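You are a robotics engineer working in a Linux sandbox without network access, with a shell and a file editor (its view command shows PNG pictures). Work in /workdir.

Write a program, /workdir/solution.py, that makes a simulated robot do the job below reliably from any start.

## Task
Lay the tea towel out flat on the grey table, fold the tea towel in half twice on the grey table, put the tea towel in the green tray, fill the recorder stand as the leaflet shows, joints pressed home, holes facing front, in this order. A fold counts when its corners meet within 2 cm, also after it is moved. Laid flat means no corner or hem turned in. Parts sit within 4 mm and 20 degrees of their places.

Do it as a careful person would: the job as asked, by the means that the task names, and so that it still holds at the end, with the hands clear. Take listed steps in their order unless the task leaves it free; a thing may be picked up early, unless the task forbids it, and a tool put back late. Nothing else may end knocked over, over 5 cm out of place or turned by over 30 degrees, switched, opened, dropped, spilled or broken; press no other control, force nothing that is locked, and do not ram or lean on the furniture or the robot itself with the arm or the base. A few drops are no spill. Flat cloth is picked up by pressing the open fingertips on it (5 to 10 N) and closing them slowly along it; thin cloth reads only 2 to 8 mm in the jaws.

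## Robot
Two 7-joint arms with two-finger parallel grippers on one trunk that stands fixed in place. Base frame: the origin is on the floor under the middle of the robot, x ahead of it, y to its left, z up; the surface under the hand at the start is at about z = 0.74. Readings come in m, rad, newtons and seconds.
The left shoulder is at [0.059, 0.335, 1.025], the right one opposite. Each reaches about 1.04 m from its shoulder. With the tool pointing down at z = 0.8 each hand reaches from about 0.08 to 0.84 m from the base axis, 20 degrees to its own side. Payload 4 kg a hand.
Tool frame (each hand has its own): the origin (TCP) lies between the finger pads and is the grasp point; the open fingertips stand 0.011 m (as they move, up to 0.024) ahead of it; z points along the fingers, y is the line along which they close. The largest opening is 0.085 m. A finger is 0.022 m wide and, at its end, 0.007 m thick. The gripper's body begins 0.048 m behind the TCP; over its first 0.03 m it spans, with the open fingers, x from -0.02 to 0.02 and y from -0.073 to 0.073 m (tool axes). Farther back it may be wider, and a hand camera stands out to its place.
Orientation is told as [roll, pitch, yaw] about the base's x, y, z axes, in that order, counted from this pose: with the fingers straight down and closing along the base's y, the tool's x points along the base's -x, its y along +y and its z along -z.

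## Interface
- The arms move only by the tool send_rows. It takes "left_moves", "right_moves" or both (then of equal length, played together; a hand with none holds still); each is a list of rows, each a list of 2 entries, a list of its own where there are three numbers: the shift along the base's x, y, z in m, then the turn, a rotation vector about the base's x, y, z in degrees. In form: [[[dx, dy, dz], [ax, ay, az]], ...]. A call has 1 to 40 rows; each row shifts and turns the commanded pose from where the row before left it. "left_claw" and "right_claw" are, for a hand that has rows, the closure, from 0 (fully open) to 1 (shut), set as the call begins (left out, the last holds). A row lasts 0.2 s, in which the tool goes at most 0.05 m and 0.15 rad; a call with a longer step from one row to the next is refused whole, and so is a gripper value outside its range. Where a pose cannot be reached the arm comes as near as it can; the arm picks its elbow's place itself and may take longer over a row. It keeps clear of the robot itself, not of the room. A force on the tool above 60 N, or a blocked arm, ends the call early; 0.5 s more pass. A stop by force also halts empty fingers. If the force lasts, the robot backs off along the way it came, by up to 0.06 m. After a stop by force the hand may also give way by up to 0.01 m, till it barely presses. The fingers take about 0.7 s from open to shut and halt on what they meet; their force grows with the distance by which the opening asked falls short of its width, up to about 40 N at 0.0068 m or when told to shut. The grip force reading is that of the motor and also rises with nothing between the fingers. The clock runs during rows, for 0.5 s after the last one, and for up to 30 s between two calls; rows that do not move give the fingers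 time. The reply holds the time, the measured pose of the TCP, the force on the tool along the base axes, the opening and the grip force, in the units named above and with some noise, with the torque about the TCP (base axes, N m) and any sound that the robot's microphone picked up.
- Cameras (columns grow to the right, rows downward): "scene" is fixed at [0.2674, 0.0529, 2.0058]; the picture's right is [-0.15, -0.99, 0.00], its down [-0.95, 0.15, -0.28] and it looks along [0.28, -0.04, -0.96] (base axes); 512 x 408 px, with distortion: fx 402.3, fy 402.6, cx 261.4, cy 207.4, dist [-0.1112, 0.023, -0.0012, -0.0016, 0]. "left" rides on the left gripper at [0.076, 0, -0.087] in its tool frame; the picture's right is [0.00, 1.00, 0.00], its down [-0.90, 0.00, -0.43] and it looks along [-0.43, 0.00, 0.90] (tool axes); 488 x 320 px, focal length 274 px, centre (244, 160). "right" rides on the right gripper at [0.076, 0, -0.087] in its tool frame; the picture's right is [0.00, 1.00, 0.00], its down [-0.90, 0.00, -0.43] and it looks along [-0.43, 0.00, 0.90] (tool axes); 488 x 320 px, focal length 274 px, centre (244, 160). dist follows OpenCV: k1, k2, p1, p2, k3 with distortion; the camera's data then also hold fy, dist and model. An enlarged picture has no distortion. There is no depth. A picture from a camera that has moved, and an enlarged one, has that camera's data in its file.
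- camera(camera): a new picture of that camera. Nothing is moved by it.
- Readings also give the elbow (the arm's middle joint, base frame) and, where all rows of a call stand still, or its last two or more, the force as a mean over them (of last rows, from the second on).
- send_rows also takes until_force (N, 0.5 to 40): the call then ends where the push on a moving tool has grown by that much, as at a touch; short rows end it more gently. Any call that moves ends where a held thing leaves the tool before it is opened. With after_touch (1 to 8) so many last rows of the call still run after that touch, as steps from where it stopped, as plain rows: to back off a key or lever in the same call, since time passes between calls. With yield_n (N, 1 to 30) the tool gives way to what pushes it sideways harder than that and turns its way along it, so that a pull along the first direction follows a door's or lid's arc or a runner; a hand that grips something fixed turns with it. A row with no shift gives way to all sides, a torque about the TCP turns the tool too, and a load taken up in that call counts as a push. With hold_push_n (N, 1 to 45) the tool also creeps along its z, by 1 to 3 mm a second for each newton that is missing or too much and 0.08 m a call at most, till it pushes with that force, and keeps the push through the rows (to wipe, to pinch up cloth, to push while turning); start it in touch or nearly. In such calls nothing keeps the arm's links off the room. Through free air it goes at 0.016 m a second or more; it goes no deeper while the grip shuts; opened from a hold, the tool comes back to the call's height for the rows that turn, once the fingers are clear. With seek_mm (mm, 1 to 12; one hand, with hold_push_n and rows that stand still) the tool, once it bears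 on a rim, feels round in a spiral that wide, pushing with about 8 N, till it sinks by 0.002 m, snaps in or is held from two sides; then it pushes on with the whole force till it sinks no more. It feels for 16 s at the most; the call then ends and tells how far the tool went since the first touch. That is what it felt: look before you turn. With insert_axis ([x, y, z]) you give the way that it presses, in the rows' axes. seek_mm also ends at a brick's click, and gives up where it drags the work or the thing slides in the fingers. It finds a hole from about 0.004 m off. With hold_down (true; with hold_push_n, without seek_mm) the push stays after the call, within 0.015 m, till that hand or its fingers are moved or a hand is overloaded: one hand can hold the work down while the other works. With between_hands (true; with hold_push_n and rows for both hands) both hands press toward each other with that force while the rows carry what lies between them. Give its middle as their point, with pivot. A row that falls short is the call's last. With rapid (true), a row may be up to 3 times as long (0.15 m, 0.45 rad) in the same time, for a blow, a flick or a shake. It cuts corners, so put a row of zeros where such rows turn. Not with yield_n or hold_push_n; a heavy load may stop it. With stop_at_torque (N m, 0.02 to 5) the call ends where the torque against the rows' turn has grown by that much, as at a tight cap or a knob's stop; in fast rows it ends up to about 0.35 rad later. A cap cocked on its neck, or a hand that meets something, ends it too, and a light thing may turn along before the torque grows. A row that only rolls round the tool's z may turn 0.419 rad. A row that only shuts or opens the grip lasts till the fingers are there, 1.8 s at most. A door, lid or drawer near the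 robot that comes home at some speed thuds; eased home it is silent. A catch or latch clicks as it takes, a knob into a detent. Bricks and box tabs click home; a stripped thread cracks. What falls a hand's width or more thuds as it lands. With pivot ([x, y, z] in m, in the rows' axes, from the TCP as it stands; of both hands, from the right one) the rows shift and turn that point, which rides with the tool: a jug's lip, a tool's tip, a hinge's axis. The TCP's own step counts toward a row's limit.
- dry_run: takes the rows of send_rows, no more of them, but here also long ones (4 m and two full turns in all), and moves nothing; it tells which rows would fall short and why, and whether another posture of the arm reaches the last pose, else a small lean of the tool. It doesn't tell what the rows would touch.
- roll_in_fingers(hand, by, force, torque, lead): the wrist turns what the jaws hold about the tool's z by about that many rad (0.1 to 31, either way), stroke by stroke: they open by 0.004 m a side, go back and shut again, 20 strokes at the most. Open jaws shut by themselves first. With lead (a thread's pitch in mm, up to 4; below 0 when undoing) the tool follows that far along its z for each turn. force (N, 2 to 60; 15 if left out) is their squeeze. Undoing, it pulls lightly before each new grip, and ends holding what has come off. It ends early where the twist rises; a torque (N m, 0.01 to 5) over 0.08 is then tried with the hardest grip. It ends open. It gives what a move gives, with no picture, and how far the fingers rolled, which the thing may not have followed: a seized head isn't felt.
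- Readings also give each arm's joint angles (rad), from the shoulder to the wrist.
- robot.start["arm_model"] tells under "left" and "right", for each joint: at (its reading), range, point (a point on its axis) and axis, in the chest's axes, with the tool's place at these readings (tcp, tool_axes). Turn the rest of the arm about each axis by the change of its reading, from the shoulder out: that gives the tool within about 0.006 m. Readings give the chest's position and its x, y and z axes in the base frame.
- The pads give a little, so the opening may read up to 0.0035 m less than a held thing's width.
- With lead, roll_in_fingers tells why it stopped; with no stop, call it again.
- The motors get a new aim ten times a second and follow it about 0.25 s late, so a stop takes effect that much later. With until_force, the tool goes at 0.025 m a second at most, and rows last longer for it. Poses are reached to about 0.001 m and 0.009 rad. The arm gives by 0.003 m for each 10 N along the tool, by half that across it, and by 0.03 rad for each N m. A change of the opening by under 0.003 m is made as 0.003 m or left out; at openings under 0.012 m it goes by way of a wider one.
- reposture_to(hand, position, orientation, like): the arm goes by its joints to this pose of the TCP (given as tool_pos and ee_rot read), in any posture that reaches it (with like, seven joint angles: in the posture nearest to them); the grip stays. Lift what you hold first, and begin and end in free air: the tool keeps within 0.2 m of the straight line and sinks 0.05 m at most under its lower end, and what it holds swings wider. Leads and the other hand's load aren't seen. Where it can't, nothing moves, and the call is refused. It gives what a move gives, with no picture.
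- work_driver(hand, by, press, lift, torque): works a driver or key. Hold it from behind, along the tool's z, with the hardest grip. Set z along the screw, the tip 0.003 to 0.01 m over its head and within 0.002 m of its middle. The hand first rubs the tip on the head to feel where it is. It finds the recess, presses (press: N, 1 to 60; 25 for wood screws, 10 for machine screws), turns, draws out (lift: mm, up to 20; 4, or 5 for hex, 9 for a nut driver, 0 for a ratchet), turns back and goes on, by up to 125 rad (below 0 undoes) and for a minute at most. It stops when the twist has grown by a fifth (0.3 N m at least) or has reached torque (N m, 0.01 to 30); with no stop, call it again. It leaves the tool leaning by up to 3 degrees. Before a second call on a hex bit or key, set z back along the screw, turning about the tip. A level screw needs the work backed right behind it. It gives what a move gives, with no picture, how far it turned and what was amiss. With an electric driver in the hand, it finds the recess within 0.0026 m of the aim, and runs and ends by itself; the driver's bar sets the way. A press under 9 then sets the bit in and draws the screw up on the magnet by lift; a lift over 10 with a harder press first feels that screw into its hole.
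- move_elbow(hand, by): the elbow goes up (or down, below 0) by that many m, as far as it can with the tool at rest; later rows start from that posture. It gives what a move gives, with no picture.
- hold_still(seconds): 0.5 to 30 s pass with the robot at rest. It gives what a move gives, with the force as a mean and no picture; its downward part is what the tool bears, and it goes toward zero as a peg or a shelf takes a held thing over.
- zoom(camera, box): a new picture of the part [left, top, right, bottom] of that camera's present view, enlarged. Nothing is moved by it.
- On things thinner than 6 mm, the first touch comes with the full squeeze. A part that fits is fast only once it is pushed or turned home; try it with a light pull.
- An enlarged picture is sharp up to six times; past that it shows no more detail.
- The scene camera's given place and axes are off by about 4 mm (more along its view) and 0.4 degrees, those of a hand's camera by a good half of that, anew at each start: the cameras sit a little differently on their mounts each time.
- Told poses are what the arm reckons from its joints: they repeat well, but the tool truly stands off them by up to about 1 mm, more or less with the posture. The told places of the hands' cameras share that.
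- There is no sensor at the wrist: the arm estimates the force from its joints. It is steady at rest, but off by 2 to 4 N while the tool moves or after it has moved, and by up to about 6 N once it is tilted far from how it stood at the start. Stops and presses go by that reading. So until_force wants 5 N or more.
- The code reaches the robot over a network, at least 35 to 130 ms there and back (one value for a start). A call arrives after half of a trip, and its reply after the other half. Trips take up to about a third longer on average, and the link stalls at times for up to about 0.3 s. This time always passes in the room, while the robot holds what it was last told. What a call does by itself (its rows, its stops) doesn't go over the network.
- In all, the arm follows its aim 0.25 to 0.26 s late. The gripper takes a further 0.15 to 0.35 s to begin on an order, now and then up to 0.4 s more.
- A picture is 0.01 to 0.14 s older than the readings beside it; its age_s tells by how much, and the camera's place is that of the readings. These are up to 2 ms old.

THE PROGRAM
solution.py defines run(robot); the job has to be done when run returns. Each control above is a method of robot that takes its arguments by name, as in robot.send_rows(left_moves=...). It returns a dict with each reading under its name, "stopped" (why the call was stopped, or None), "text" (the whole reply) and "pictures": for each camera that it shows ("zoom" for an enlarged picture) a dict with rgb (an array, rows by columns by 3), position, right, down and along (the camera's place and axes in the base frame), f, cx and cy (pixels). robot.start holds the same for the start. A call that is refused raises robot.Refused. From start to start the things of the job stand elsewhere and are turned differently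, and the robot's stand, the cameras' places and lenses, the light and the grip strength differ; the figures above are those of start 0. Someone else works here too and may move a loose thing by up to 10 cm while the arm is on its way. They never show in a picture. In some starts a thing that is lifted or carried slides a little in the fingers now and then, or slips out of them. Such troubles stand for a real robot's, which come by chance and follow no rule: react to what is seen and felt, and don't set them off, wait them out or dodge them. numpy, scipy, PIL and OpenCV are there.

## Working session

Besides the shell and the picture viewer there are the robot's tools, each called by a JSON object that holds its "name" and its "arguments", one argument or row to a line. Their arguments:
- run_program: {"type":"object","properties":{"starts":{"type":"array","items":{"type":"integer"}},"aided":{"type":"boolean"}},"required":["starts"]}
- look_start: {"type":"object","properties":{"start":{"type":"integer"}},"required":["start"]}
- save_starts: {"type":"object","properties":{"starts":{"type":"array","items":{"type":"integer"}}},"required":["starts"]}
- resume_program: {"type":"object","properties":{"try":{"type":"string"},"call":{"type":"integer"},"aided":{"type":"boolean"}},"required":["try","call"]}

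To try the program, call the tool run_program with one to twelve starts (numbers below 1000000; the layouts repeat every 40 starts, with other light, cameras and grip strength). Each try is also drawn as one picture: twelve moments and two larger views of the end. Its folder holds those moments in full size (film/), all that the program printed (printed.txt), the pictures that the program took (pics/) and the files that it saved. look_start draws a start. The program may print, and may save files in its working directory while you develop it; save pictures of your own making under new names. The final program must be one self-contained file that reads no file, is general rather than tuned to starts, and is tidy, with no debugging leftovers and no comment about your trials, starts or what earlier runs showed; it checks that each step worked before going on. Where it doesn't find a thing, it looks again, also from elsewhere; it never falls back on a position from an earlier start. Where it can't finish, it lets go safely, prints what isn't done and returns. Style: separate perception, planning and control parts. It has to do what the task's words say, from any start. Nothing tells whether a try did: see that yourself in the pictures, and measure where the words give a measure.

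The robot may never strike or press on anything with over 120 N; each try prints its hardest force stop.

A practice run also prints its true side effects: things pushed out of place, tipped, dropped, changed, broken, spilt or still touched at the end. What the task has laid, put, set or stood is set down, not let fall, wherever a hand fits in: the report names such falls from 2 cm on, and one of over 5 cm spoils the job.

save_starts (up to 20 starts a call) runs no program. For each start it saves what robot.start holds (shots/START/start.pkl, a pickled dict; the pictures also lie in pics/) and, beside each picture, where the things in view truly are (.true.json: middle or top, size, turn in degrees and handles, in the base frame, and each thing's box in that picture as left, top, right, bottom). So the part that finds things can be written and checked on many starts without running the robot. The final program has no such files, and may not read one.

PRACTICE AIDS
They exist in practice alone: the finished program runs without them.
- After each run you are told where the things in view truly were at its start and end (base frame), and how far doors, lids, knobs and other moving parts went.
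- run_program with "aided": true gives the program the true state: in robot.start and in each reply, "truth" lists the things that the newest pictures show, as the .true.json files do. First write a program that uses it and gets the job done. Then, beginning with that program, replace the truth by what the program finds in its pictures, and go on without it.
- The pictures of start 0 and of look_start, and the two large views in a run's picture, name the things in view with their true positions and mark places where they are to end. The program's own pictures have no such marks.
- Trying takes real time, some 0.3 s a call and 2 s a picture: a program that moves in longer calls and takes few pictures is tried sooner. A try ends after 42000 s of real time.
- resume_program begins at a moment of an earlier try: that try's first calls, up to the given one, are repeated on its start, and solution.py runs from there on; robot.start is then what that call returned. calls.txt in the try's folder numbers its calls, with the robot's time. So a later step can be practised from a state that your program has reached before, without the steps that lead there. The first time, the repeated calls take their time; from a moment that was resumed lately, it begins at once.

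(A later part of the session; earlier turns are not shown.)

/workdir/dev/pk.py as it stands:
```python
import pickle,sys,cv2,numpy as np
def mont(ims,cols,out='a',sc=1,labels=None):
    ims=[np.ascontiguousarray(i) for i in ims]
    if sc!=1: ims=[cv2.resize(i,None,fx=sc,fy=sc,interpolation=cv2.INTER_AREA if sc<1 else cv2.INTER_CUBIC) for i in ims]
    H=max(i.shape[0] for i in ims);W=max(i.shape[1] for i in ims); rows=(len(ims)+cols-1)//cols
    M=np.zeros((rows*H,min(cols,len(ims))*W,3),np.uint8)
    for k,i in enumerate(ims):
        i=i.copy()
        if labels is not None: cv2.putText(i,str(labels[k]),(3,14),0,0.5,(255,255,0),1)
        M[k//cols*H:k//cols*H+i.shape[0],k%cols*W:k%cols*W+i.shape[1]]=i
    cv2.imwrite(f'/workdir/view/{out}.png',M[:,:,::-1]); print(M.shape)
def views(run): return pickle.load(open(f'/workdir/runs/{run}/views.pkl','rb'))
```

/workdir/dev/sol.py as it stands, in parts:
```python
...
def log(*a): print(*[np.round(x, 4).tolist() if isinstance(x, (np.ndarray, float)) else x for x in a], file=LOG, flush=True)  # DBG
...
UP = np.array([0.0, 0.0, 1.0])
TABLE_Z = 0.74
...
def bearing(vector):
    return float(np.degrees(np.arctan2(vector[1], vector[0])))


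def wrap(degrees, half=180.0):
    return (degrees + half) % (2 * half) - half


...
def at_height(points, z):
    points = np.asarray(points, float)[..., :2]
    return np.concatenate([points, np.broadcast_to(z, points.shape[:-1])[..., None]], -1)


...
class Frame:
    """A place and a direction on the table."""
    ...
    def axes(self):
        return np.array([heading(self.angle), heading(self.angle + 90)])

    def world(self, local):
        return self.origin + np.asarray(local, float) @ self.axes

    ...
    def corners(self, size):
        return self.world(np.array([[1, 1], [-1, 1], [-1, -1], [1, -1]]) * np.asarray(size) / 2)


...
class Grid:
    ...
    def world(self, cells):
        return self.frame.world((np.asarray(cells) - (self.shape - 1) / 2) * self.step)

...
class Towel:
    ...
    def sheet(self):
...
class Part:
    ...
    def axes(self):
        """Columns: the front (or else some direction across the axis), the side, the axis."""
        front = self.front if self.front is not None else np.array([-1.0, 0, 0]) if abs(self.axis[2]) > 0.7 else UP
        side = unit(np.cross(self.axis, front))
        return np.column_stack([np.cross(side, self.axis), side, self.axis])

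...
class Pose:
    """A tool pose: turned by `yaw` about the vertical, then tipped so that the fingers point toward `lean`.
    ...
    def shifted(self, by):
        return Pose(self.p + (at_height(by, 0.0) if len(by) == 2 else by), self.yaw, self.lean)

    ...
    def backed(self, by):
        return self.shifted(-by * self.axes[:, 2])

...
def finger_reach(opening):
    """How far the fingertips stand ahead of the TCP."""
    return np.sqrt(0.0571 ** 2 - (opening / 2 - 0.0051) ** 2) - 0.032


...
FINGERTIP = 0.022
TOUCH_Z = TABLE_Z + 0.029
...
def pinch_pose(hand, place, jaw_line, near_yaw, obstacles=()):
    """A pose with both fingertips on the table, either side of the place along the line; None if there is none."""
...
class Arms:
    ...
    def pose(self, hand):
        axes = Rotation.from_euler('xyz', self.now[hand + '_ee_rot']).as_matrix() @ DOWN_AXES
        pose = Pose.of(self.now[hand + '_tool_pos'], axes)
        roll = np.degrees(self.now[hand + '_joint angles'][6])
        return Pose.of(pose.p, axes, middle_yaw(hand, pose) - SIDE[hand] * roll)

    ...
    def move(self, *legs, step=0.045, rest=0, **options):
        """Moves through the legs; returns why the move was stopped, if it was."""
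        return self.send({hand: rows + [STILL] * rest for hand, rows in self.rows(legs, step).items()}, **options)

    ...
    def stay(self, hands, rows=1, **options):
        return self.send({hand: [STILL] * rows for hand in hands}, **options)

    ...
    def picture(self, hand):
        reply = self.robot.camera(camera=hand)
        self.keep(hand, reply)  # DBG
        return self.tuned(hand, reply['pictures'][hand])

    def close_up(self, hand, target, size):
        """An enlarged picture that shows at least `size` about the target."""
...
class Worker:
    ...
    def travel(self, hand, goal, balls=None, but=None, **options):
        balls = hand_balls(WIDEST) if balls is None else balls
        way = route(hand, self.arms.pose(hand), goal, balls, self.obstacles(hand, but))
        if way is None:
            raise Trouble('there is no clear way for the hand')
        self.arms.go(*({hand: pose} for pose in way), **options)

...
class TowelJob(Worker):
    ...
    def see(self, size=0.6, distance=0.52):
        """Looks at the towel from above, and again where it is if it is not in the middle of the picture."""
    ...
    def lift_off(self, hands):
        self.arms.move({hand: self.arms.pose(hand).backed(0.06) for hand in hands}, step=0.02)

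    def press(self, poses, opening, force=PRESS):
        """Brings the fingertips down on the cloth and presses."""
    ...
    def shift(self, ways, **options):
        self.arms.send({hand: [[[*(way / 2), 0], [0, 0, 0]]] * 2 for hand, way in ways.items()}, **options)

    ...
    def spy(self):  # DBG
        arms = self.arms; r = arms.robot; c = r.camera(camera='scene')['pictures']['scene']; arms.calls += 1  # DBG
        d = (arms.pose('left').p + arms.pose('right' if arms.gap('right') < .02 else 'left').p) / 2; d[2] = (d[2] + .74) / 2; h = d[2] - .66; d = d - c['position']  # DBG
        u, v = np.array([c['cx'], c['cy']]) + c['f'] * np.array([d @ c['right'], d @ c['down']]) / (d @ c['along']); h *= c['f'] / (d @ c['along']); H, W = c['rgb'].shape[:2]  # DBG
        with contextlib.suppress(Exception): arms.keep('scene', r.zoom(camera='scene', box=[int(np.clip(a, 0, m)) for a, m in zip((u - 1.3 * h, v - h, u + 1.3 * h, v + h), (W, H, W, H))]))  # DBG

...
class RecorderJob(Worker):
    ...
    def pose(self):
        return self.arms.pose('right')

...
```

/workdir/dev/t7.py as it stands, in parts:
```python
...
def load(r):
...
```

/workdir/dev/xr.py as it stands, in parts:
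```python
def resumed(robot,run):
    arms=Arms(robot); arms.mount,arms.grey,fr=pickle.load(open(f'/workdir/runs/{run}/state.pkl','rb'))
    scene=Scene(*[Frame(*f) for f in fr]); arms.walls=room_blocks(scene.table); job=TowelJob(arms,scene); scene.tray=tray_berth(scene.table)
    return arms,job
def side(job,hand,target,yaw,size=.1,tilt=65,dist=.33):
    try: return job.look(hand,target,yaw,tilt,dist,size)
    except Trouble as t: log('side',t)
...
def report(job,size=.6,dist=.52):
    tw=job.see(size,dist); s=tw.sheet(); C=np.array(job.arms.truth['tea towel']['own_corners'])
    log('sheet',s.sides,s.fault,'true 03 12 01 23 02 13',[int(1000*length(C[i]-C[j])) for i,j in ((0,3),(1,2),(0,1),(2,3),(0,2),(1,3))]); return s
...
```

```bash
cd /workdir; cat src/00_head.py src/30_towel.py src/55_scene.py src/75_survey.py
```

```text
"""Folds the tea towel into the tray, then fills the recorder stand.

The file has three parts: perception (pictures to poses), planning (poses to
hand poses, no robot calls) and control (the moves, each with its check).
Lengths are in metres, angles in degrees, places in the base frame.
"""
import contextlib
import itertools
from dataclasses import dataclass, field, replace

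import cv2
import numpy as np
from scipy import ndimage, optimize
from scipy.spatial.transform import Rotation
import os, sys, pickle, time  # DBG
LOG = open('log.txt', 'a') if os.path.basename(os.path.dirname(os.getcwd())) == 'runs' else sys.stdout  # DBG
def log(*a): print(*[np.round(x, 4).tolist() if isinstance(x, (np.ndarray, float)) else x for x in a], file=LOG, flush=True)  # DBG
KEEP = []  # DBG

HANDS = ('left', 'right')
SIDE = {'left': 1, 'right': -1}
OTHER = {'left': 'right', 'right': 'left'}
UP = np.array([0.0, 0.0, 1.0])
TABLE_Z = 0.74
TABLE_SIZE = np.array([0.64, 1.2])
TRAY_SIZE = np.array([0.28, 0.225])
TRAY_RIM_Z = TABLE_Z + 0.03


class Trouble(Exception):
    """A step did not work."""


def heading(degrees):
    return np.array([np.cos(np.radians(degrees)), np.sin(np.radians(degrees))])


def bearing(vector):
    return float(np.degrees(np.arctan2(vector[1], vector[0])))


def wrap(degrees, half=180.0):
    return (degrees + half) % (2 * half) - half


def length(vector):
    return float(np.linalg.norm(vector))


def unit(vector):
    vector = np.asarray(vector, float)
    return vector / (np.linalg.norm(vector, axis=-1, keepdims=True) + 1e-12)


def at_height(points, z):
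    points = np.asarray(points, float)[..., :2]
    return np.concatenate([points, np.broadcast_to(z, points.shape[:-1])[..., None]], -1)


def turned(axis, degrees):
    return Rotation.from_rotvec(np.asarray(axis, float) * degrees, degrees=True).as_matrix()


def outside(*gaps):
    """Signed distance from a shape that is bounded in several directions at right angles."""
    gaps = np.array(gaps)
    return np.linalg.norm(np.maximum(gaps, 0), axis=0) + np.minimum(gaps.max(0), 0)


@dataclass(eq=False)
class Frame:
    """A place and a direction on the table."""
    origin: np.ndarray
    angle: float

    @property
    def axes(self):
        return np.array([heading(self.angle), heading(self.angle + 90)])

    def world(self, local):
        return self.origin + np.asarray(local, float) @ self.axes

    def local(self, points):
        return (np.asarray(points, float)[..., :2] - self.origin) @ self.axes.T

    def corners(self, size):
        return self.world(np.array([[1, 1], [-1, 1], [-1, -1], [1, -1]]) * np.asarray(size) / 2)



TOWEL_SIZE = np.array([0.39, 0.29])
STRIPES = 7
STRIPE_FROM_HEM = 0.03
STRIPE_WIDTH = 0.009
CLOTH_Z = TABLE_Z + 0.002


@dataclass(eq=False)
class Corner:
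    """A tip of the towel's outline; `sharp` and `free` tell how like a flat corner it is, close to it and farther in."""
    tip: np.ndarray
    inward: float
    sharp: float
    free: float
    height: float


@dataclass(eq=False)
class Sheet:
    """Four straight sides fitted to the towel's outline; `fault` is how far the outline strays from them."""
    corners: np.ndarray
    fault: float

    @property
    def middles(self):
        """The middles of the far, left, near and right side."""
        return (self.corners + np.roll(self.corners, 1, 0)) / 2

    @property
    def sides(self):
        return np.linalg.norm(self.corners - np.roll(self.corners, 1, 0), axis=1)

    def misfit(self, size):
        return float(np.abs(self.sides - np.tile(size[::-1], 2)).max())


class Towel:
    """The towel as a picture from above shows it; a second picture gives the heights of its tips."""

    def __init__(self, pictures, frame, aside=None, z=CLOTH_Z, step=0.001):
        self.above, self.aside = pictures[0], aside
        self.grid = Grid(frame, (0.7, 0.7), step)
        self.yellow = mosaic(pictures, self.grid, 'yellow', z)
        cloth = cv2.morphologyEx((self.yellow > 0.5).astype(np.uint8), cv2.MORPH_OPEN, self.grid.disc(0.003))
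        joined = cv2.morphologyEx(cloth, cv2.MORPH_CLOSE, self.grid.disc(0.024))
        labels, count = ndimage.label(joined)
        sizes = ndimage.sum(joined, labels, range(count + 1))
        self.mask = ndimage.binary_fill_holes((labels == np.argmax(sizes)) & (joined > 0))
        self.area = self.mask.sum() * step ** 2
        if self.area > 0.005:
            self.yellow *= cv2.dilate(self.mask.astype(np.uint8), self.grid.disc(0.007))
            line = max(cv2.findContours(self.mask.astype(np.uint8), cv2.RETR_EXTERNAL, cv2.CHAIN_APPROX_NONE)[0], key=len)
            self.outline = self.grid.world(line[:, 0, ::-1])
            self.centre = self.grid.world(ndimage.center_of_mass(self.mask))

    def sheet(self):
        frame = self.grid.frame
        frame = Frame(self.centre, frame.angle + wrap(cv2.minAreaRect(self.outline.astype(np.float32))[2] - frame.angle, 45))
        points, lines = frame.local(self.outline), []
        scaled = points / np.abs(points).max(0)
        for angle in range(0, 360, 90):
            out, along = heading(angle), heading(angle + 90)
            side = points[scaled @ out > 1.1 * np.abs(scaled @ along)]
            slope, offset = np.polyfit(side @ along, side @ out, 1) if len(side) > 5 else (0, 0)
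            lines.append([*(out - slope * along), -offset])
        crossings = np.cross(lines, np.roll(lines, -1, 0))
        corners = frame.world(crossings[:, :2] / crossings[:, 2:])
        rim = np.concatenate([np.linspace(a, b, 200) for a, b in zip(corners, np.roll(corners, 1, 0))])
        apart = np.linalg.norm(rim[:, None] - self.outline, axis=2)
        return Sheet(corners, float(max(apart.min(0).max(), apart.min(1).max())))

    def corner_match(self, frame, turn, reach):
        """How like a flat corner with its first stripe the cloth looks, up to `reach` from the tip; 1 at best.

        The frame points inward from the tip; `turn` is 1 where a short hem ends, going anticlockwise, and -1 where it begins.
        """
        steps = np.arange(-0.011, reach, 0.002)
        along, across = np.meshgrid(steps, steps, indexing='ij')
        inside = (along > 0) & (across > 0)
        off_stripe = np.abs(across - STRIPE_FROM_HEM) - STRIPE_WIDTH / 2
        yellow = self.grid.read(self.yellow, Frame(frame.origin, frame.angle - 45 * turn).world(np.stack([along, turn * across], -1)))
        near_tip = along + across < 0.024
        faults = [1 - yellow[inside & (off_stripe > 0.001)].mean(), 1 - yellow[inside & near_tip].mean(),
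                  yellow[inside & (off_stripe < -0.001)].mean(), yellow[across < 0].mean(), yellow[along < 0].mean()]
        return 1 - float(np.dot(faults, [1, 0.5, 0.5, 1, 1]))

    def raised(self, place):
        """The point on the line of sight through a place at which both pictures show the same cloth."""
        if self.aside is None:
            return at_height(place, CLOTH_Z)
        patch = at_height(Grid(Frame(place, 0), (0.024, 0.024), 0.001).points, CLOTH_Z)
        first, pixels = self.above.sample(self.above.like('yellow'), patch)[0], self.above.pixels(patch)

        def misfit(z):
            second, seen = self.aside.sample(self.aside.like('yellow'), self.above.on_plane(pixels, z))
            return np.abs(first - second).mean() if seen.all() else 1.0

        return self.above.on_plane(self.above.pixels(at_height(place, CLOTH_Z)), min(np.arange(0, 0.05, 0.002) + TABLE_Z, key=misfit))

    def corner(self, tip, inward, turn):
        frame, sharp = max((polished(Frame(tip, inward + more), lambda f: self.corner_match(f, turn, 0.04), 0.003, 6)
                            for more in (-12, 12)), key=lambda result: result[1])
        if length(frame.origin - tip) > 0.012:
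            frame = Frame(tip, inward)
            sharp = self.corner_match(frame, turn, 0.04)
        point = self.raised(frame.world([0.005, 0]))
        return Corner(point[:2] - 0.005 * heading(frame.angle), frame.angle, sharp, self.corner_match(frame, turn, 0.062),
                      point[2] - TABLE_Z)

    def tips(self):
        """The outline's pointed places, as their number in it and their inward direction."""
        line, span = self.outline, int(0.014 / self.grid.step)
        back, ahead = unit(np.roll(line, span, 0) - line), unit(np.roll(line, -span, 0) - line)
        bend = np.degrees(np.arctan2(ahead[:, 0] * back[:, 1] - ahead[:, 1] * back[:, 0], -(back * ahead).sum(1)))
        bend = ndimage.gaussian_filter1d(bend, 2, mode='wrap')
        peaks = np.flatnonzero((bend == ndimage.maximum_filter1d(bend, 2 * span, mode='wrap')) & (bend > 30))
        return [(i, bearing(ahead[i] - back[i]) + 90) for i in peaks]

    def stripe_ends(self):
        """1 at each place of the outline where a stripe runs out, and below 0 where one runs along it."""
        along = unit(np.roll(self.outline, -6, 0) - np.roll(self.outline, 6, 0))
        white = self.grid.read(self.yellow, self.outline + 0.004 * along[:, ::-1] * [-1, 1]) < 0.5
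        marks = np.zeros(len(white))
        for run, in ndimage.find_objects(ndimage.label(white)[0]):
            size = (run.stop - run.start) * self.grid.step
            marks[(run.start + run.stop) // 2] = float(size > 0.003) if size < 0.022 else -size / 0.04
        return marks

    def hems(self):
        """Pairs of tips, anticlockwise, the most like the ends of a short hem first."""
        tips, marks, pairs = self.tips(), self.stripe_ends(), []
        corners = {(i, turn): self.corner(self.outline[i], inward, turn) for i, inward in tips for turn in (-1, 1)}
        for (i, _), (j, _) in itertools.permutations(tips, 2):
            first, last = corners[i, -1], corners[j, 1]
            between = np.arange(i, i + (j - i) % len(marks)) % len(marks)
            way, chord = cv2.arcLength(self.outline[between][::5].astype(np.float32), False), length(first.tip - last.tip)
            if 0.15 < chord < 0.32:
                merit = first.sharp + last.sharp - 0.2 * abs(marks[between].sum() - STRIPES) - 10 * max(0, way - 0.31)
                pairs.append((merit, first, last))
        return sorted(pairs, key=lambda pair: -pair[0])


SEAT_Z = {'rod': STAND_TOP_Z, 'foot': STAND_TOP_Z, 'middle': STAND_TOP_Z + 0.046, 'head': STAND_TOP_Z + 0.202}
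LEAFLET_ORDER = [('rod', 'orange')] + [(kind, colour) for kind in ('foot', 'middle', 'head') for colour in COLOURS]


@dataclass(eq=False)
class Scene:
    """What is known of the things on the table."""
    table: Frame
    tray: Frame
    leaflet: Frame
    stand: Frame
    board: Frame
    loose: dict = field(default_factory=dict)
    fitted: list = field(default_factory=list)
    heap: Block = None

    def seat(self, kind, colour):
        """The part as it sits in the stand."""
        return Part(kind, colour, at_height(self.stand.world([SEAT_X[colour], 0]), SEAT_Z[kind]),
                    front=None if kind == 'rod' else at_height(-heading(self.stand.angle), 0.0))

    def support(self, place):
        """The height of the table, or of the board or stand that lies on it there."""
        for frame, size, top in ((self.board, BOARD_SIZE, BOARD_TOP_Z), (self.stand, STAND_SIZE, STAND_TOP_Z)):
            if box_distance(*frame.local(place), size) < 0.008:
                return top
        return TABLE_Z

    def parts(self, but=None):
        known = {**self.loose, **{key: self.seat(*key) for key in self.fitted}}
        return [part for key, part in known.items() if key != but]

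    def search(self, pictures, key, grid):
        """Looks for a loose part in the pictures, away from the things that could be taken for it."""
        places = grid.points.reshape(-1, 2)
        allowed = (box_distance(*self.leaflet.local(places).T, LEAFLET_SIZE) > -0.02) \
            & (box_distance(*self.table.local(places).T, TABLE_SIZE) < 0)
        for other in self.parts(key) + stand_discs(self.stand):
            if other.colour == key[1]:
                allowed &= other.distance(at_height(places, other.middle[2])) > 0.008
        return find_part(pictures, *key, grid, allowed.reshape(grid.shape), self.support)

    def obstacles(self, but=None):
        """All that a hand has to keep clear of, save the table top and the thing named."""
        things = room_blocks(self.table) + self.parts(but) + [
            Tent(self.leaflet, LEAFLET_SIZE, TABLE_Z + LEAFLET_HEIGHT), Block(self.stand, STAND_SIZE, STAND_TOP_Z),
            Block(self.board, BOARD_SIZE, BOARD_TOP_Z if self.loose or self.fitted else BOARD_TOP_Z + 0.21)]
        things += [Part('peg', 'black', at_height(self.stand.world([x, 0]), STAND_TOP_Z + 0.006)) for x in SEAT_X.values()]
        things += [Part('peg', 'wood', at_height(self.board.world([x, y]), BOARD_TOP_Z))
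                   for x in np.arange(-2, 3) * 0.064 for y in (-0.034, 0.034)]
        things += [Block(self.tray, TRAY_SIZE, TRAY_RIM_Z)] if but != 'tray' else []
        return things + ([self.heap] if self.heap and but != 'towel' else [])


SURVEY_VIEWS = [((0.6, 0.33), 80, 20, 0.48), ((0.6, 0.1), 280, 25, 0.5), ((0.68, 0.28), 180, 0, 0.5),
                ((0.45, 0.28), 180, 0, 0.5)]
SECOND_VIEWS = [((0.62, 0.4), 180, 0, 0.58), ((0.7, 0.16), 180, -8, 0.56), ((0.42, 0.2), 180, 0, 0.58)]
REST = {hand: Pose([0.45, 0.4 * SIDE[hand], 1.13], 180 + 90 * SIDE[hand]) for hand in HANDS}


def look_round(arms, views):
    """Pictures by both hands; each view is given for the left hand, and the right one mirrors it."""
    pictures = {hand: [] for hand in HANDS}
    for (x, y), yaw, tilt, distance in views:
        arms.go({hand: eye([x, y * SIDE[hand], TABLE_Z], 180 + (yaw - 180) * SIDE[hand], tilt, distance) for hand in HANDS})
        for hand in HANDS:
            pictures[hand].append(arms.picture(hand))
    return pictures


def survey(arms):
    """Tunes the hand cameras and finds the table and the large things on it."""
    for hand in HANDS:
        arms.raise_elbow(hand)
    arms.go({hand: arms.pose(hand).at_z(1.1) for hand in HANDS}, opening=WIDEST)
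    pictures = []
    for hand, own in look_round(arms, SURVEY_VIEWS).items():
        arms.tune(hand, own + [Picture(arms.robot.start['pictures'][hand])])
        pictures += [arms.tuned(hand, picture.data) for picture in own]
    for again in (True, False):
        table = find_table(pictures)
        things = [table and find(pictures, table) for find in (find_tray, find_leaflet, find_stand, find_board)]
        log('survey', table, things)  # DBG
        if None not in things:
            arms.walls = room_blocks(table)
            return Scene(table, *things), pictures
        if again:
            pictures = sum(look_round(arms, SECOND_VIEWS).values(), [])
    raise Trouble('the table, tray, leaflet, stand or board was not found')


class Worker:
    """What the two jobs share: getting a hand about the table and looking at things."""

    def __init__(self, arms, scene):
        self.arms, self.scene = arms, scene

    def obstacles(self, hand, but=None):
        return self.scene.obstacles(but) + [OtherHand(self.arms.pose(OTHER[hand]))]

    def travel(self, hand, goal, balls=None, but=None, **options):
        balls = hand_balls(WIDEST) if balls is None else balls
        way = route(hand, self.arms.pose(hand), goal, balls, self.obstacles(hand, but))
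        if way is None:
            raise Trouble('there is no clear way for the hand')
        self.arms.go(*({hand: pose} for pose in way), **options)

    def look(self, hand, target, yaw, tilt, distance, size=None, screens=()):
        """A picture of the target by an empty hand, enlarged to a thing's size if that is given."""
        pose = viewpoint(hand, target, yaw, tilt, distance, self.obstacles(hand), screens)
        if pose is None:
            return None
        self.travel(hand, pose, opening=WIDEST)
        return self.arms.picture(hand) if size is None else self.arms.close_up(hand, target, size)
```

```bash
cd /workdir; cat dev/xr.py dev/x4.py dev/x3.py dev/b.sh dev/tg.sh dev/tc.sh dev/tl.sh dev/v.py dev/build.py; sed -n 1,110p src/50_reach.py
```

```text
def resumed(robot,run):
    arms=Arms(robot); arms.mount,arms.grey,fr=pickle.load(open(f'/workdir/runs/{run}/state.pkl','rb'))
    scene=Scene(*[Frame(*f) for f in fr]); arms.walls=room_blocks(scene.table); job=TowelJob(arms,scene); scene.tray=tray_berth(scene.table)
    return arms,job
def side(job,hand,target,yaw,size=.1,tilt=65,dist=.33):
    try: return job.look(hand,target,yaw,tilt,dist,size)
    except Trouble as t: log('side',t)
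def run(robot):
    try: test(robot)
    except Exception:
        import traceback; log(traceback.format_exc())
    finally: pickle.dump(KEEP,open('views.pkl','wb'))
def report(job,size=.6,dist=.52):
    tw=job.see(size,dist); s=tw.sheet(); C=np.array(job.arms.truth['tea towel']['own_corners'])
    log('sheet',s.sides,s.fault,'true 03 12 01 23 02 13',[int(1000*length(C[i]-C[j])) for i,j in ((0,3),(1,2),(0,1),(2,3),(0,2),(1,3))]); return s
def spy(job):
    sh=job.shut; arms=job.arms
    def shut(h,*a):
        sh(h,*a)
        for k in h: arms.close_up(k,arms.pose(k).p-.015*UP,.07)
    job.shut=shut
def fold1h(job,place,line,half=.145,yaw2=270):
    arms,lane=job.arms,job.lane
    p=pinch_pose('left',place,line,180)
    job.press({'left':p},PINCH_OPENING); job.shut(['left'])
    top=half+.035
    arms.go({'left':p.backed(.04)},{'left':tip_pose('left',at_height(place,TABLE_Z+top),p.yaw)},step=.02)
    g={'left':(0,lane.angle+yaw2)}
    arms.go(*carrying(lane,g,[(-.025,top)]),step=.02); arms.stay(['left'],3)
    r=arms.robot; uv=scene_px(r,arms.pose('left').p-.08*UP); arms.keep('scene',r.zoom(camera='scene',box=[int(np.clip(v,0,m)) for v,m in zip((uv[0]-70,uv[1]-56,uv[0]+70,uv[1]+56),(512,408,512,408))]))
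    log('hang',arms.truth.get('tea towel'))
    arms.go(*carrying(lane,g,[(-.025,half-.04),(half-.02,.035),(half+HEM_MARGIN,.01)]),step=.02)
    arms.stay(['left'],opening=.034)
    arms.go({'left':arms.pose('left').shifted(at_height(.012*heading(lane.angle),.06))},step=.02)
def scene_px(r,P):
    c=r.camera(camera='scene')['pictures']['scene']; d=P-np.array(c['position'])
    return np.array([c['cx'],c['cy']])+c['f']*np.array([d@c['right'],d@c['down']])/(d@c['along'])
def f1(job,s,o=.062):
    far,l,near,r=s.middles; u=unit(l-r); h=(length(far-near)-o)/2+.005
    job.fold(l-.02*u,r+.02*u,h,[(-.022,h-.06),(h-.03,.06),(h+.04,.042)],o)
def f2(job,o=.062):
    tw=job.see(); s=tw.sheet(); far,l,near,r=s.middles; u=unit(l-r); h=(length(far-near)-o)/2+.005
    job.fold(l-.022*u,r+.022*u,h-.01,[(-.022,.04),(.05,.03),(h+.02,.011)],o)
def test(robot):
    arms,job=resumed(robot,'036_start36'); L=job.lane; job.place=L.world([.2,0]); arms.watch=1
    f2(job,.064); job.spy(); s=report(job,.3,.45)


def run(robot):
    try:
        arms=Arms(robot); scene,pics=survey(arms)
        pickle.dump((arms.mount,arms.grey,[(f.origin,f.angle) for f in (scene.table,scene.tray,scene.leaflet,scene.stand,scene.board)]),open('state.pkl','wb'))
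        job=TowelJob(arms,scene); log('lane',job.lane)
        job.slide_tray(tray_berth(scene.table))
        job.spread()
    except Exception:
        import traceback; log(traceback.format_exc())
    finally: pickle.dump(KEEP,open('views.pkl','wb'))
#!/bin/bash
cd /workdir; cat dev/xr.py dev/$1.py > /tmp/x.py; python dev/build.py dev /tmp/x.py; python -m py_compile solution.py
#!/bin/bash
# gaps and corners only
cd /workdir; dev/tl.sh $1 1 999 400 | sed -E 's/^SEE ([.0-9]+).*top_z.: ([.0-9]+).*/SEE \1 top \2/' | python -c "
import sys,re
last=None
for l in sys.stdin:
    l=l.strip()
    if l.startswith('#'): head=l.split()[0]+' '+' '.join(re.findall(r'g(\.\d+)',l))+' '+re.search(r'<(\[.*?\])',l).group(1)
    elif l.startswith('C '):
        if l!=last: print(head,l[2:].replace('],[',' ').replace('[','').replace(']',''))
        last=l
    elif 'elbow' not in l: print(l[:200])
"
#!/bin/bash
# only the lines that matter: moves without press and corners
cd /workdir; dev/tl.sh $1 1 999 ${2:-150} | sed -E 's/ F\[[^]]*\]//g; s/^SEE ([.0-9]+).*top_z.: ([.0-9]+).*/SEE \1 top \2/' | awk '/^ +C /{ if ($0!=last && keep) print; last=$0; next} /^ +#/{keep=($0 ~ /g\.00/ || prev ~ /g\.00/ || pp ~ /g\.00/); pp=prev; prev=$0; if(keep) print; next} !/elbow/{print}'
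#!/bin/bash
# compact towel log: tl.sh RUN [from] [to]
sed -E 's/ e\[[^]]*\]//g; s/@-?[0-9]+>/>/g; s/array//g; s/np.float64//g; s/([^g][0-9]\.[0-9]{3})[0-9]+/\1/g; s/, /,/g; s/0\././g; s/\{.name.:.tea towel.*own_corners.://; s/,.box.*//' /workdir/runs/$1/log.txt | cut -c1-${4:-190} | sed -n "${2:-1},${3:-999}p"
import sys; sys.path.insert(0,'/workdir/dev')
from pk import *
V=views(sys.argv[1]); sel=eval(sys.argv[2]) if len(sys.argv)>2 else V
mont([v['rgb'][:320] if v['hand']!='scene' else cv2.resize(v['rgb'],None,fx=320/v['rgb'].shape[0],fy=320/v['rgb'].shape[0],interpolation=cv2.INTER_AREA) for v in [dict(v,rgb=cv2.resize(v['rgb'],(488,320),interpolation=cv2.INTER_AREA)) if v['hand']!='scene' else v for v in sel]],int(sys.argv[3]) if len(sys.argv)>3 else 4,sc=float(sys.argv[4]) if len(sys.argv)>4 else .8,labels=[v['call'] for v in sel])
import glob,sys
t=''.join(open(f).read() for f in sorted(glob.glob('/workdir/src/*.py')))
open('/workdir/dev/sol.py','w').write(t)
if 'final' in sys.argv: t=''.join(l for l in t.splitlines(True) if not l.rstrip().endswith('# DBG'))
if 'final' in sys.argv or 'dev' in sys.argv:
    if 'dev' in sys.argv and len(sys.argv)>2: t+=open(sys.argv[2]).read()
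    open('/workdir/solution.py','w').write(t.rstrip()+'\n')

# ============================================================================
# Planning
# ============================================================================

SHOULDER = {'left': np.array([0.06, 0.335, 1.025]), 'right': np.array([0.06, -0.335, 1.025])}
UPPER_ARM, FOREARM, WRIST_TO_TCP = 0.421, 0.314, 0.31
WIDEST = 0.0853
CAMERA_IN_TOOL = np.array([0.076, 0.0, -0.087])
CAMERA_TILT = 25.5
DOWN_AXES = np.diag([-1.0, 1.0, -1.0])


def lean_matrix(lean):
    return turned([lean[1], -lean[0], 0], 1)


class Pose:
    """A tool pose: turned by `yaw` about the vertical, then tipped so that the fingers point toward `lean`.

    The length of `lean` is the angle from straight down. At yaw 180 the camera is on the far side.
    """

    def __init__(self, p, yaw=180.0, lean=(0, 0)):
        self.p, self.yaw, self.lean = np.array(p, float), float(yaw), np.array(lean, float)
        self.axes = lean_matrix(self.lean) @ turned(UP, self.yaw) @ DOWN_AXES

    @staticmethod
    def of(p, axes, near_yaw=180.0):
        lean = unit(axes[:2, 2]) * np.degrees(np.arccos(np.clip(-axes[2, 2], -1, 1)))
        upright = lean_matrix(lean).T @ axes @ DOWN_AXES
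        return Pose(p, near_yaw + wrap(bearing(upright[:, 0]) - near_yaw), lean)

    def shifted(self, by):
        return Pose(self.p + (at_height(by, 0.0) if len(by) == 2 else by), self.yaw, self.lean)

    def at_z(self, z):
        return Pose(at_height(self.p, z), self.yaw, self.lean)

    def backed(self, by):
        return self.shifted(-by * self.axes[:, 2])

    def toward(self, other, t):
        return Pose(self.p + t * (other.p - self.p), self.yaw + t * (other.yaw - self.yaw),
                    self.lean + t * (other.lean - self.lean))

    def turn_to(self, other):
        return abs(other.yaw - self.yaw) + length(other.lean - self.lean)

    def world(self, points):
        return self.p + np.asarray(points) @ self.axes.T

    def local(self, points):
        return (np.asarray(points) - self.p) @ self.axes

    def __repr__(s): return f'<{np.round(s.p, 4).tolist()} y{s.yaw:.0f} l{length(s.lean):.0f}@{bearing(s.lean):.0f}>'  # DBG


def middle_yaw(hand, pose):
    """The yaw at which the last wrist joint is in the middle of its range."""
    return 180 + bearing(pose.backed(WRIST_TO_TCP).p - SHOULDER[hand])


def forearm_to(wrist):
    """The direction of the forearm, elbow up, for a wrist that far from its shoulder."""
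    span, along = length(wrist), unit(wrist)
    foot = (UPPER_ARM ** 2 - FOREARM ** 2 + span ** 2) / (2 * span)
    return unit((span - foot) * along - np.sqrt(UPPER_ARM ** 2 - foot ** 2) * unit(UP - along[2] * along))


def in_reach(hand, pose, twist=158):
    """Whether the arm gets to the pose elbow up, with room in its joints.

    The wrist has to stay bent downward: where it straightens, the elbow swings out sideways.
    """
    wrist = pose.p - WRIST_TO_TCP * pose.axes[:, 2] - SHOULDER[hand]
    near_trunk = wrist[0] < 0.08 + 0.2 * max(0, -SIDE[hand] * wrist[1])
    if near_trunk or not 0.31 < length(wrist) < 0.71 or abs(pose.yaw - 180 - bearing(wrist)) > twist:
        return False
    forearm, outward = forearm_to(wrist), at_height(unit(wrist[:2]), 0.0)
    under = forearm[2] * outward - (forearm @ outward) * UP
    return forearm @ pose.axes[:, 2] > np.cos(np.radians(108)) and under @ pose.axes[:, 2] > 0.2


def eased(hand, pose, way=None, most=50):
    """The pose, leaned no more than the arm needs: along `way`, else along the line from the shoulder."""
    way = unit((pose.p - SHOULDER[hand])[:2]) if way is None else way
    options = (Pose(pose.p, pose.yaw, pose.lean + way * lean) for lean in sorted(range(-most, most + 1, 2), key=abs))
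    return next((option for option in options if in_reach(hand, option, twist=np.inf)), None)


def unwound(hand, pose):
    """The same pose with its yaw inside the last joint's range."""
    middle = middle_yaw(hand, pose)
    return Pose(pose.p, middle + wrap(pose.yaw - middle), pose.lean)


def eye(target, yaw, tilt, distance):
    """The pose whose camera looks at the target along `yaw`, `tilt` away from straight down."""
    pose = Pose(np.zeros(3), yaw, heading(yaw) * (tilt - CAMERA_TILT))
    sight = lean_matrix(heading(yaw) * tilt) @ -UP
    return pose.shifted(np.asarray(target) - sight * distance - pose.world(CAMERA_IN_TOOL))


def finger_reach(opening):
    """How far the fingertips stand ahead of the TCP."""
    return np.sqrt(0.0571 ** 2 - (opening / 2 - 0.0051) ** 2) - 0.032


def hand_balls(opening):
```

```bash
cd /workdir; tail -3 runs/053_start36/calls.txt | cut -c1-150; dev/tg.sh 053_start36 | tail -32 | cut -c1-170; sed -n 110,254p src/50_reach.py | grep -E "^def |^class |    def " ; python - <<'E'
import pickle
print(pickle.load(open('/workdir/runs/036_start36/state.pkl','rb'))[2])
E
```

```text
153 312.4 s send_rows
154 317.6 s send_rows
155 317.6 s zoom
#1 .0615 [.420,-.369,1.100] 524,345,2 297,161,5 291,153,2 519,339,1,.749
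SEE .057 top .749
stripe [-.002,-.001] [-.003,-.003]
#10 .0653 .0655 [.419,.231,.759] 522,345,2 300,160,5 294,152,2 518,339,1,.75
#11 .0548 .056 [.419,.230,.762] 517,345,2 305,162,5 299,154,2 513,339,1,.755
#12 .0435 .0435 [.42,.230,.764] 513,342,2 310,163,5 304,155,2 509,336,1,.757
#13 .0325 .0333 [.419,.229,.765] 508,338,2 313,166,5 308,158,2 503,332,1,.76
#14 .0208 .022 [.420,.230,.766] 505,335,2 318,176,5 312,168,2 500,329,1,.764
#15 .0165 .0165 [.420,.230,.766] 503,332,2 319,178,5 313,171,3 498,326,1,.766
#18 .0155 .016 [.415,.232,.773] 502,327,2 312,166,5 306,158,2 497,322,1,.773
#19 .064 .064 [.415,.232,.773] 502,327,2 311,166,5 305,159,2 497,322,1,.773
#23 .0653 .0653 [.418,.230,.759] 502,328,2 311,166,5 306,159,2 497,322,1,.773
#24 .0548 .0548 [.420,.229,.762] 498,326,2 316,169,5 311,162,2 493,320,1,.776
#25 .0432 .044 [.420,.229,.764] 493,322,2 321,171,5 315,164,2 489,316,1,.779
#26 .032 .032 [.420,.229,.765] 489,318,2 325,173,5 319,166,2 484,313,1,.784
#27 .0208 .0205 [.42,.229,.766] 484,315,1 329,177,5 324,170,2 478,309,1,.784
#28 .0047 .0035 [.419,.229,.766] 485,312,2 333,177,5 326,167,2 482,307,1,.784
#31 .0045 .0035 [.239,.235,.905] 254,265,40 221,257,44 232,251,25 237,260,39,.923
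#32 .0045 .0035 [.241,.234,.913] 253,262,46 228,253,50 237,247,31 240,257,46,.93
#33 .0045 .0035 [.241,.234,.912] 249,262,46 221,252,50 231,246,31 235,256,46,.93
#36 .0045 .0035 [.424,.243,.792] 341,269,1 332,259,7 322,255,3 341,265,3,.811
#39 .0175 .0175 [.423,.243,.792] 339,269,1 331,259,7 320,255,3 339,265,3,.798
#40 .0175 .0175 [.423,.243,.852] 339,269,1 332,259,7 321,255,3 339,265,3,.757
SEE .028 top .757
sheet [.192,.148,.201,.139] .010 true 03 12 01 23 02 13 [4,12,13,20,22,10]
def hand_balls(opening):
def placed(balls, pose):
class Block:
    def distance(self, points):
class Tent(Block):
    def distance(self, points):
class OtherHand:
    def __init__(self, pose):
    def distance(self, points):
def clearance(balls, obstacles):
def room_blocks(table):
class Chain:
    def __init__(self, model, chest):
    def joints(self, angles):
    def jacobian(self, angles):
    def safe_rows(self, angles, rows, walls):
    def untwisting(self, angles):
def way_clearance(poses, balls, obstacles):
def route(hand, start, goal, balls, obstacles):
    def climb(pose, z):
def viewpoint(hand, target, yaw, tilt, distance, obstacles, screens=()):
[(array([0.59367033, 0.04696669]), np.float64(3.0)), (array([0.47268932, 0.34444196]), np.float64(-5.996511043240455)), (array([ 0.82921839, -0.27050278]), 1.0), (array([ 0.47276964, -0.13961647]), -27.0), (array([ 0.5431942 , -0.39427974]), -9.0)]
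```

```bash
cd /workdir; cat > dev/x4.py <<'E'
def test(robot):
    arms,job=resumed(robot,'036_start36'); L=job.lane; job.place=L.world([.11,0]); arms.watch=1
    s=job.see(.3,.45).sheet(); far,l,near,r=s.middles; F=Frame(far,bearing(s.corners[0]-s.corners[3])-90); log('F',F,s.corners)
    T=at_height(F.world([-.02,-.03]),.76)
    side(job,'right',T,90+F.angle,.12,68,.36)
    o=.062; p=pinch_pose('left',F.world([.008-o/2,0]),F.angle,270); log(p)
    job.travel('left',p.backed(.06),opening=o); arms.move({'left':p.backed(finger_reach(o)-finger_reach(0)+.002)},step=.02)
    arms.stay(['left'],3,hold_push_n=8); arms.close_up('right',T,.12)
    g=o
    for to in (.05,.038,.026,.014,0):
        job.shift({'left':-F.axes[0]*(g-max(to,.008))/2},opening=to,hold_push_n=8); g=to; arms.close_up('right',T,.12)
    arms.move({'left':arms.pose('left').backed(.045)},step=.01); arms.close_up('right',T+.02*UP,.14)
    arms.move({'left':arms.pose('left').shifted(.08*F.axes[0])},step=.01); arms.close_up('right',T+.02*UP,.24); arms.picture('left')
E
dev/b.sh x4
```

```text
(no output)
```

{"name": "resume_program", "arguments": {
  "try": "053_start36",
  "call": 155,
  "aided": true
}}

```text
start 36: the program ran to its end; ended at 349 s after 24 calls; force stops 0; side effects: drying towel is still touched; picture: runs/055_start36/film.png
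truly, at the start (base frame, m): tea towel middle [0.486, 0.074, 0.757], its own corners [[0.389, 0.022, 0.755], [0.453, 0.073, 0.741], [0.649, 0.028, 0.761], [0.46, 0.207, 0.741]], 30% lying open; grey table top [0.593, 0.044, 0.74], turned -87.0 degrees; towel tray top [0.472, 0.345, 0.744], turned -96.0 degrees; recorder stand middle [0.474, -0.141, 0.765], turned -117.0 degrees; cleaning rod middle [0.668, -0.444, 0.855], turned -98.0 degrees; cream foot joint middle [0.485, -0.354, 0.781], turned -98.0 degrees; red foot joint middle [0.431, -0.485, 0.754], turned 161.0 degrees; blue foot joint middle [0.422, -0.345, 0.781], turned -98.0 degrees; cream middle joint middle [0.538, -0.431, 0.835], turned -98.0 degrees; cream head joint middle [0.612, -0.373, 0.811], turned -98.0 degrees; red middle joint middle [0.602, -0.44, 0.835], turned -98.0 degrees; red head joint middle [0.548, -0.364, 0.811], turned -98.0 degrees; blue middle joint middle [0.675, -0.382, 0.835], turned -98.0 degrees; blue head joint middle [0.475, -0.422, 0.811], turned -98.0 degrees; drying board middle [0.543, -0.397, 0.759], turned -98.0 degrees; green tray middle [0.472, 0.345, 0.755], turned -96.0 degrees
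truly, at the end (base frame, m): tea towel middle [0.479, 0.18, 0.764], its own corners [[0.421, 0.274, 0.741], [0.419, 0.263, 0.747], [0.406, 0.26, 0.745], [0.42, 0.27, 0.742]], 20% lying open; grey table top [0.593, 0.044, 0.74], turned -87.0 degrees; towel tray top [0.413, 0.511, 0.744], turned -87.0 degrees; recorder stand middle [0.474, -0.141, 0.765], turned -117.0 degrees; cream foot joint middle [0.485, -0.354, 0.781], turned -98.0 degrees; red foot joint middle [0.431, -0.485, 0.754], turned 161.0 degrees; blue foot joint middle [0.422, -0.345, 0.781], turned -98.0 degrees; cream middle joint middle [0.538, -0.431, 0.835], turned -98.0 degrees; cream head joint middle [0.612, -0.373, 0.811], turned -98.0 degrees; red middle joint middle [0.602, -0.44, 0.835], turned -98.0 degrees; red head joint middle [0.548, -0.364, 0.811], turned -98.0 degrees; blue middle joint middle [0.675, -0.382, 0.835], turned -98.0 degrees; blue head joint middle [0.475, -0.422, 0.811], turned -98.0 degrees; green tray middle [0.413, 0.511, 0.755], turned -87.0 degrees; drying board middle [0.543, -0.397, 0.759], turned -98.0 degrees; leaflet middle [0.825, -0.277, 0.873], turned -88.0 degrees
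```

```bash
cd /workdir; dev/tg.sh 055_start36 | cut -c1-170; python dev/v.py 055_start36 'V' 4 .8
```

```text
#1 .0175 [.420,-.369,1.099] 339,269,1 332,259,7 321,255,3 339,265,3,.757
SEE .028 top .757
F Frame(origin=([.473,.176]),angle=4.101) [[.467,.272],[.318,.265],[.342,.065],[.480,.080]]
<[.451,.175,.769] y274 l0>
#10 .0512 [.444,.174,.762] 342,269,1 334,258,7 323,254,3 341,265,3,.767
#12 .0385 [.439,.174,.764] 345,268,1 338,258,7 327,254,3 345,264,3,.77
#14 .0267 [.434,.173,.765] 346,268,1 339,258,7 328,253,3 346,264,3,.772
#16 .0147 [.430,.173,.767] 343,268,1 334,257,7 324,253,3 342,264,3,.774
#18 .0092 [.426,.172,.767] 339,267,1 331,255,7 320,252,3 339,263,3,.774
#20 .008 [.423,.174,.808] 342,269,1 339,257,7 326,254,5 341,265,3,.813
#22 .008 [.502,.179,.808] 421,274,1 419,263,7 406,260,5 420,270,2,.813
(768, 1560, 3)
```

View /workdir/view/a.png

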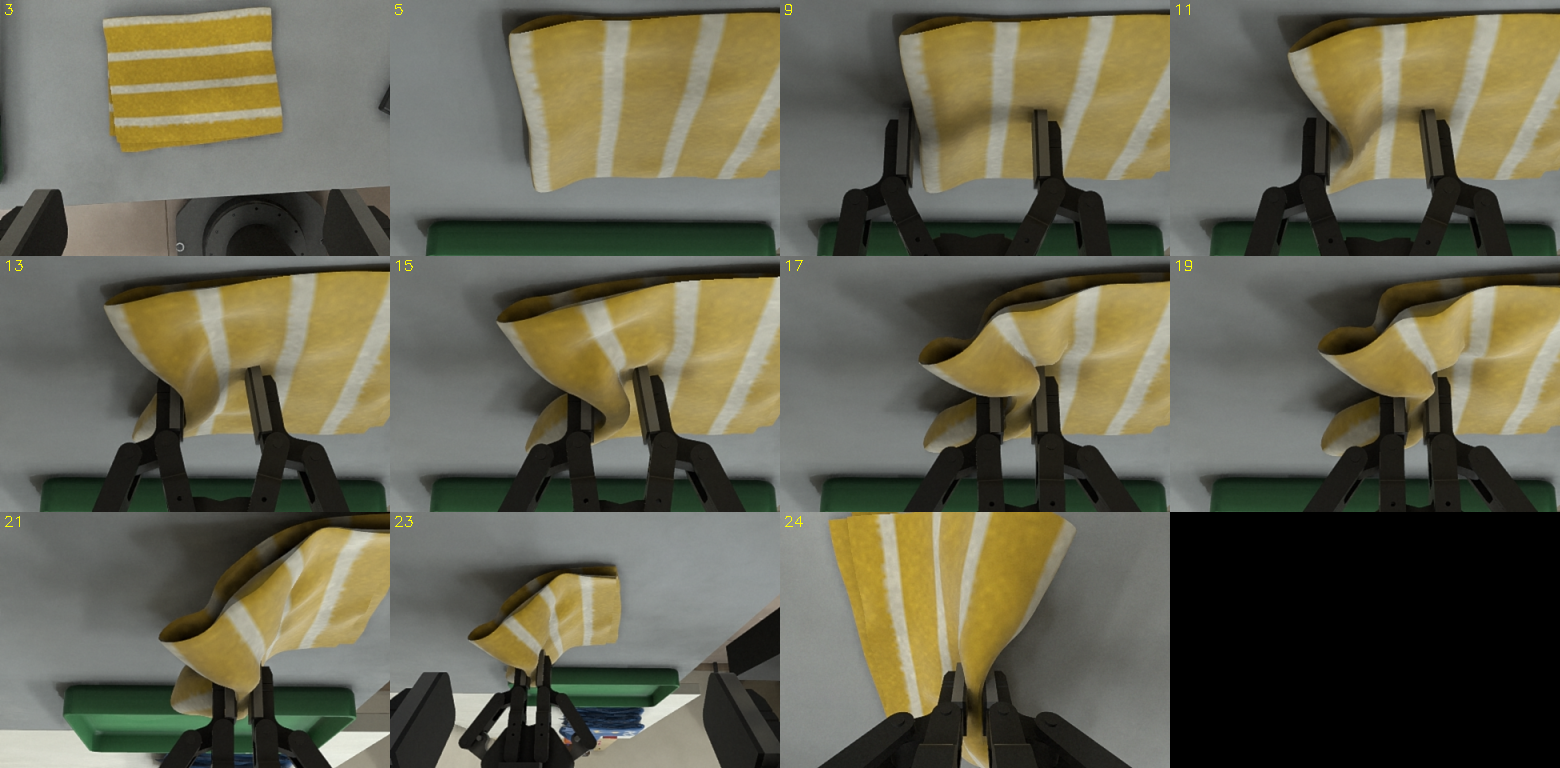

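```bash
cd /workdir
cat > dev/x4.py <<'E'
def test(robot):
    arms,job=resumed(robot,'036_start36'); L=job.lane; job.place=L.world([.11,0]); arms.watch=1; tray=job.scene.tray
    s=job.see(.3,.45).sheet(); far,l,near,r=s.middles; F=Frame(s.corners.mean(0),bearing(s.corners[0]-s.corners[3])-90)
    G=Frame(tray.world([0,-.27]),tray.angle+90)
    o=.066; p=Pose(at_height(F.world([-.01,0]),TOUCH_Z),F.angle+180)
    job.press({'left':p},o,6); z=arms.pose('left').p[2]
    arms.move({'left':Pose(at_height(G.origin,z),G.angle+180)},step=.006,hold_push_n=6); job.lift_off(['left'])
    job.place=G.origin
    s=job.see(.3,.45).sheet(); far,l,near,r=s.middles; F=Frame(l,bearing(s.corners[1]-s.corners[0])-90); F.angle=wrap(F.angle); log(F,G,s.corners)
    o=.046; p=pinch_pose('left',F.world([.008-o/2,0]),F.angle,180); log(p)
    job.travel('left',p.backed(.06),opening=o); arms.move({'left':p.backed(finger_reach(o)-finger_reach(0)+.002)},step=.02)
    arms.stay(['left'],3,hold_push_n=8); 
    g=o
    for to in (.036,.026,.016,0):
        job.shift({'left':-F.axes[0]*(g-max(to,.008))/2},opening=to,hold_push_n=8); g=to; arms.picture('left')
    P=lambda y,h:{'left':Pose(at_height(tray.world([0,y]),TABLE_Z+FINGERTIP+h),tray.angle+180)}
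    arms.move(P(-.19,.05),P(-.07,.05),step=.01); job.spy()
    arms.move(P(.02,.045),step=.01); job.spy()
    arms.move(P(.04,.03),P(.04,.012),step=.01); job.spy()
    arms.stay(['left'],3,hold_push_n=6)
    for to in (.025,.05): job.shift({'left':F.axes[0]*.01},opening=to,hold_push_n=6)
    job.lift_off(['left']); job.spy()
    job.place=tray.origin; report(job,.3,.45)
E
dev/b.sh x4
```

```text
(no output)
```

{"name": "resume_program", "arguments": {
  "try": "053_start36",
  "call": 155,
  "aided": true
}}

```text
start 36: the program ran to its end; ended at 371 s after 40 calls; force stops 0; side effects: none; picture: runs/056_start36/film.png
truly, at the start (base frame, m): tea towel middle [0.486, 0.074, 0.757], its own corners [[0.389, 0.022, 0.755], [0.453, 0.073, 0.741], [0.649, 0.028, 0.761], [0.46, 0.207, 0.741]], 30% lying open; grey table top [0.593, 0.044, 0.74], turned -87.0 degrees; towel tray top [0.472, 0.345, 0.744], turned -96.0 degrees; recorder stand middle [0.474, -0.141, 0.765], turned -117.0 degrees; cleaning rod middle [0.668, -0.444, 0.855], turned -98.0 degrees; cream foot joint middle [0.485, -0.354, 0.781], turned -98.0 degrees; red foot joint middle [0.431, -0.485, 0.754], turned 161.0 degrees; blue foot joint middle [0.422, -0.345, 0.781], turned -98.0 degrees; cream middle joint middle [0.538, -0.431, 0.835], turned -98.0 degrees; cream head joint middle [0.612, -0.373, 0.811], turned -98.0 degrees; red middle joint middle [0.602, -0.44, 0.835], turned -98.0 degrees; red head joint middle [0.548, -0.364, 0.811], turned -98.0 degrees; blue middle joint middle [0.675, -0.382, 0.835], turned -98.0 degrees; blue head joint middle [0.475, -0.422, 0.811], turned -98.0 degrees; drying board middle [0.543, -0.397, 0.759], turned -98.0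 degrees; green tray middle [0.472, 0.345, 0.755], turned -96.0 degrees
truly, at the end (base frame, m): tea towel middle [0.405, 0.496, 0.748], its own corners [[0.306, 0.425, 0.745], [0.326, 0.441, 0.752], [0.319, 0.411, 0.75], [0.31, 0.425, 0.747]], 26% lying open; grey table top [0.593, 0.044, 0.74], turned -87.0 degrees; towel tray top [0.413, 0.511, 0.744], turned -87.0 degrees; recorder stand middle [0.474, -0.141, 0.765], turned -117.0 degrees; cleaning rod middle [0.668, -0.444, 0.855], turned -98.0 degrees; cream foot joint middle [0.485, -0.354, 0.781], turned -98.0 degrees; red foot joint middle [0.431, -0.485, 0.754], turned 161.0 degrees; blue foot joint middle [0.422, -0.345, 0.781], turned -98.0 degrees; cream middle joint middle [0.538, -0.431, 0.835], turned -98.0 degrees; cream head joint middle [0.612, -0.373, 0.811], turned -98.0 degrees; red middle joint middle [0.602, -0.44, 0.835], turned -98.0 degrees; red head joint middle [0.548, -0.364, 0.811], turned -98.0 degrees; blue middle joint middle [0.675, -0.382, 0.835], turned -98.0 degrees; blue head joint middle [0.475, -0.422, 0.811], turned -98.0 degrees; green tray middle [0.413, 0.511, 0.755], turned -87.0 degrees; drying board middle [0.543, -0.397, 0.759], turned -98.0 degrees
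```

```bash
cd /workdir; dev/tg.sh 056_start36 | cut -c1-170; python dev/v.py 056_start36 'V' 4 .8
```

```text
#1 .0175 [.420,-.369,1.100] 339,269,1 332,259,7 321,255,3 339,265,3,.757
SEE .028 top .757
#6 .0665 [.392,.17,.760] 339,269,1 332,259,8 321,255,3 339,265,3,.757
#7 .0668 [.427,.240,.760] 327,191,1 337,183,7 341,172,3 331,190,3,.757
SEE .028 top .757
Frame(origin=([.425,.320]),angle=92.043) Frame(origin=([.428,.241 ]),angle=(93.0)) [[.521,.324],[.328,.317],[.330,.170],[.531,.186]]
<[.425,.306,.769] y182 l0>
#15 .0335 [.425,.300,.766] 327,191,1 338,183,7 341,172,3 331,190,3,.766
#17 .0245 [.426,.295,.766] 328,192,1 339,184,7 342,173,3 332,191,3,.767
#19 .0152 [.426,.291,.767] 329,190,1 339,182,7 343,171,3 333,189,3,.768
#21 .0055 [.427,.287,.767] 328,190,1 339,184,8 342,171,3 332,189,3,.77
#23 .0027 [.416,.439,.809] 311,333,1 331,343,6 324,314,4 315,332,3,.812
#26 .0027 [.414,.530,.806] 307,421,5 327,437,12 319,407,10 311,421,7,.809
#29 .0027 [.411,.550,.774] 306,430,5 325,446,12 318,416,10 309,430,7,.776
#32 .0027 [.412,.550,.772] 305,431,5 325,446,12 318,417,10 309,431,7,.774
#33 .0253 [.411,.560,.771] 306,427,5 325,443,12 318,413,10 309,427,7,.772
#34 .05 [.411,.570,.769] 306,425,5 326,441,12 319,411,10 310,425,7,.772
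SEE .030 top .772
sheet [.141,.192,.167,.199] .012 true 03 12 01 23 02 13 [4,30,26,16,19,23]
(768, 1560, 3)
```

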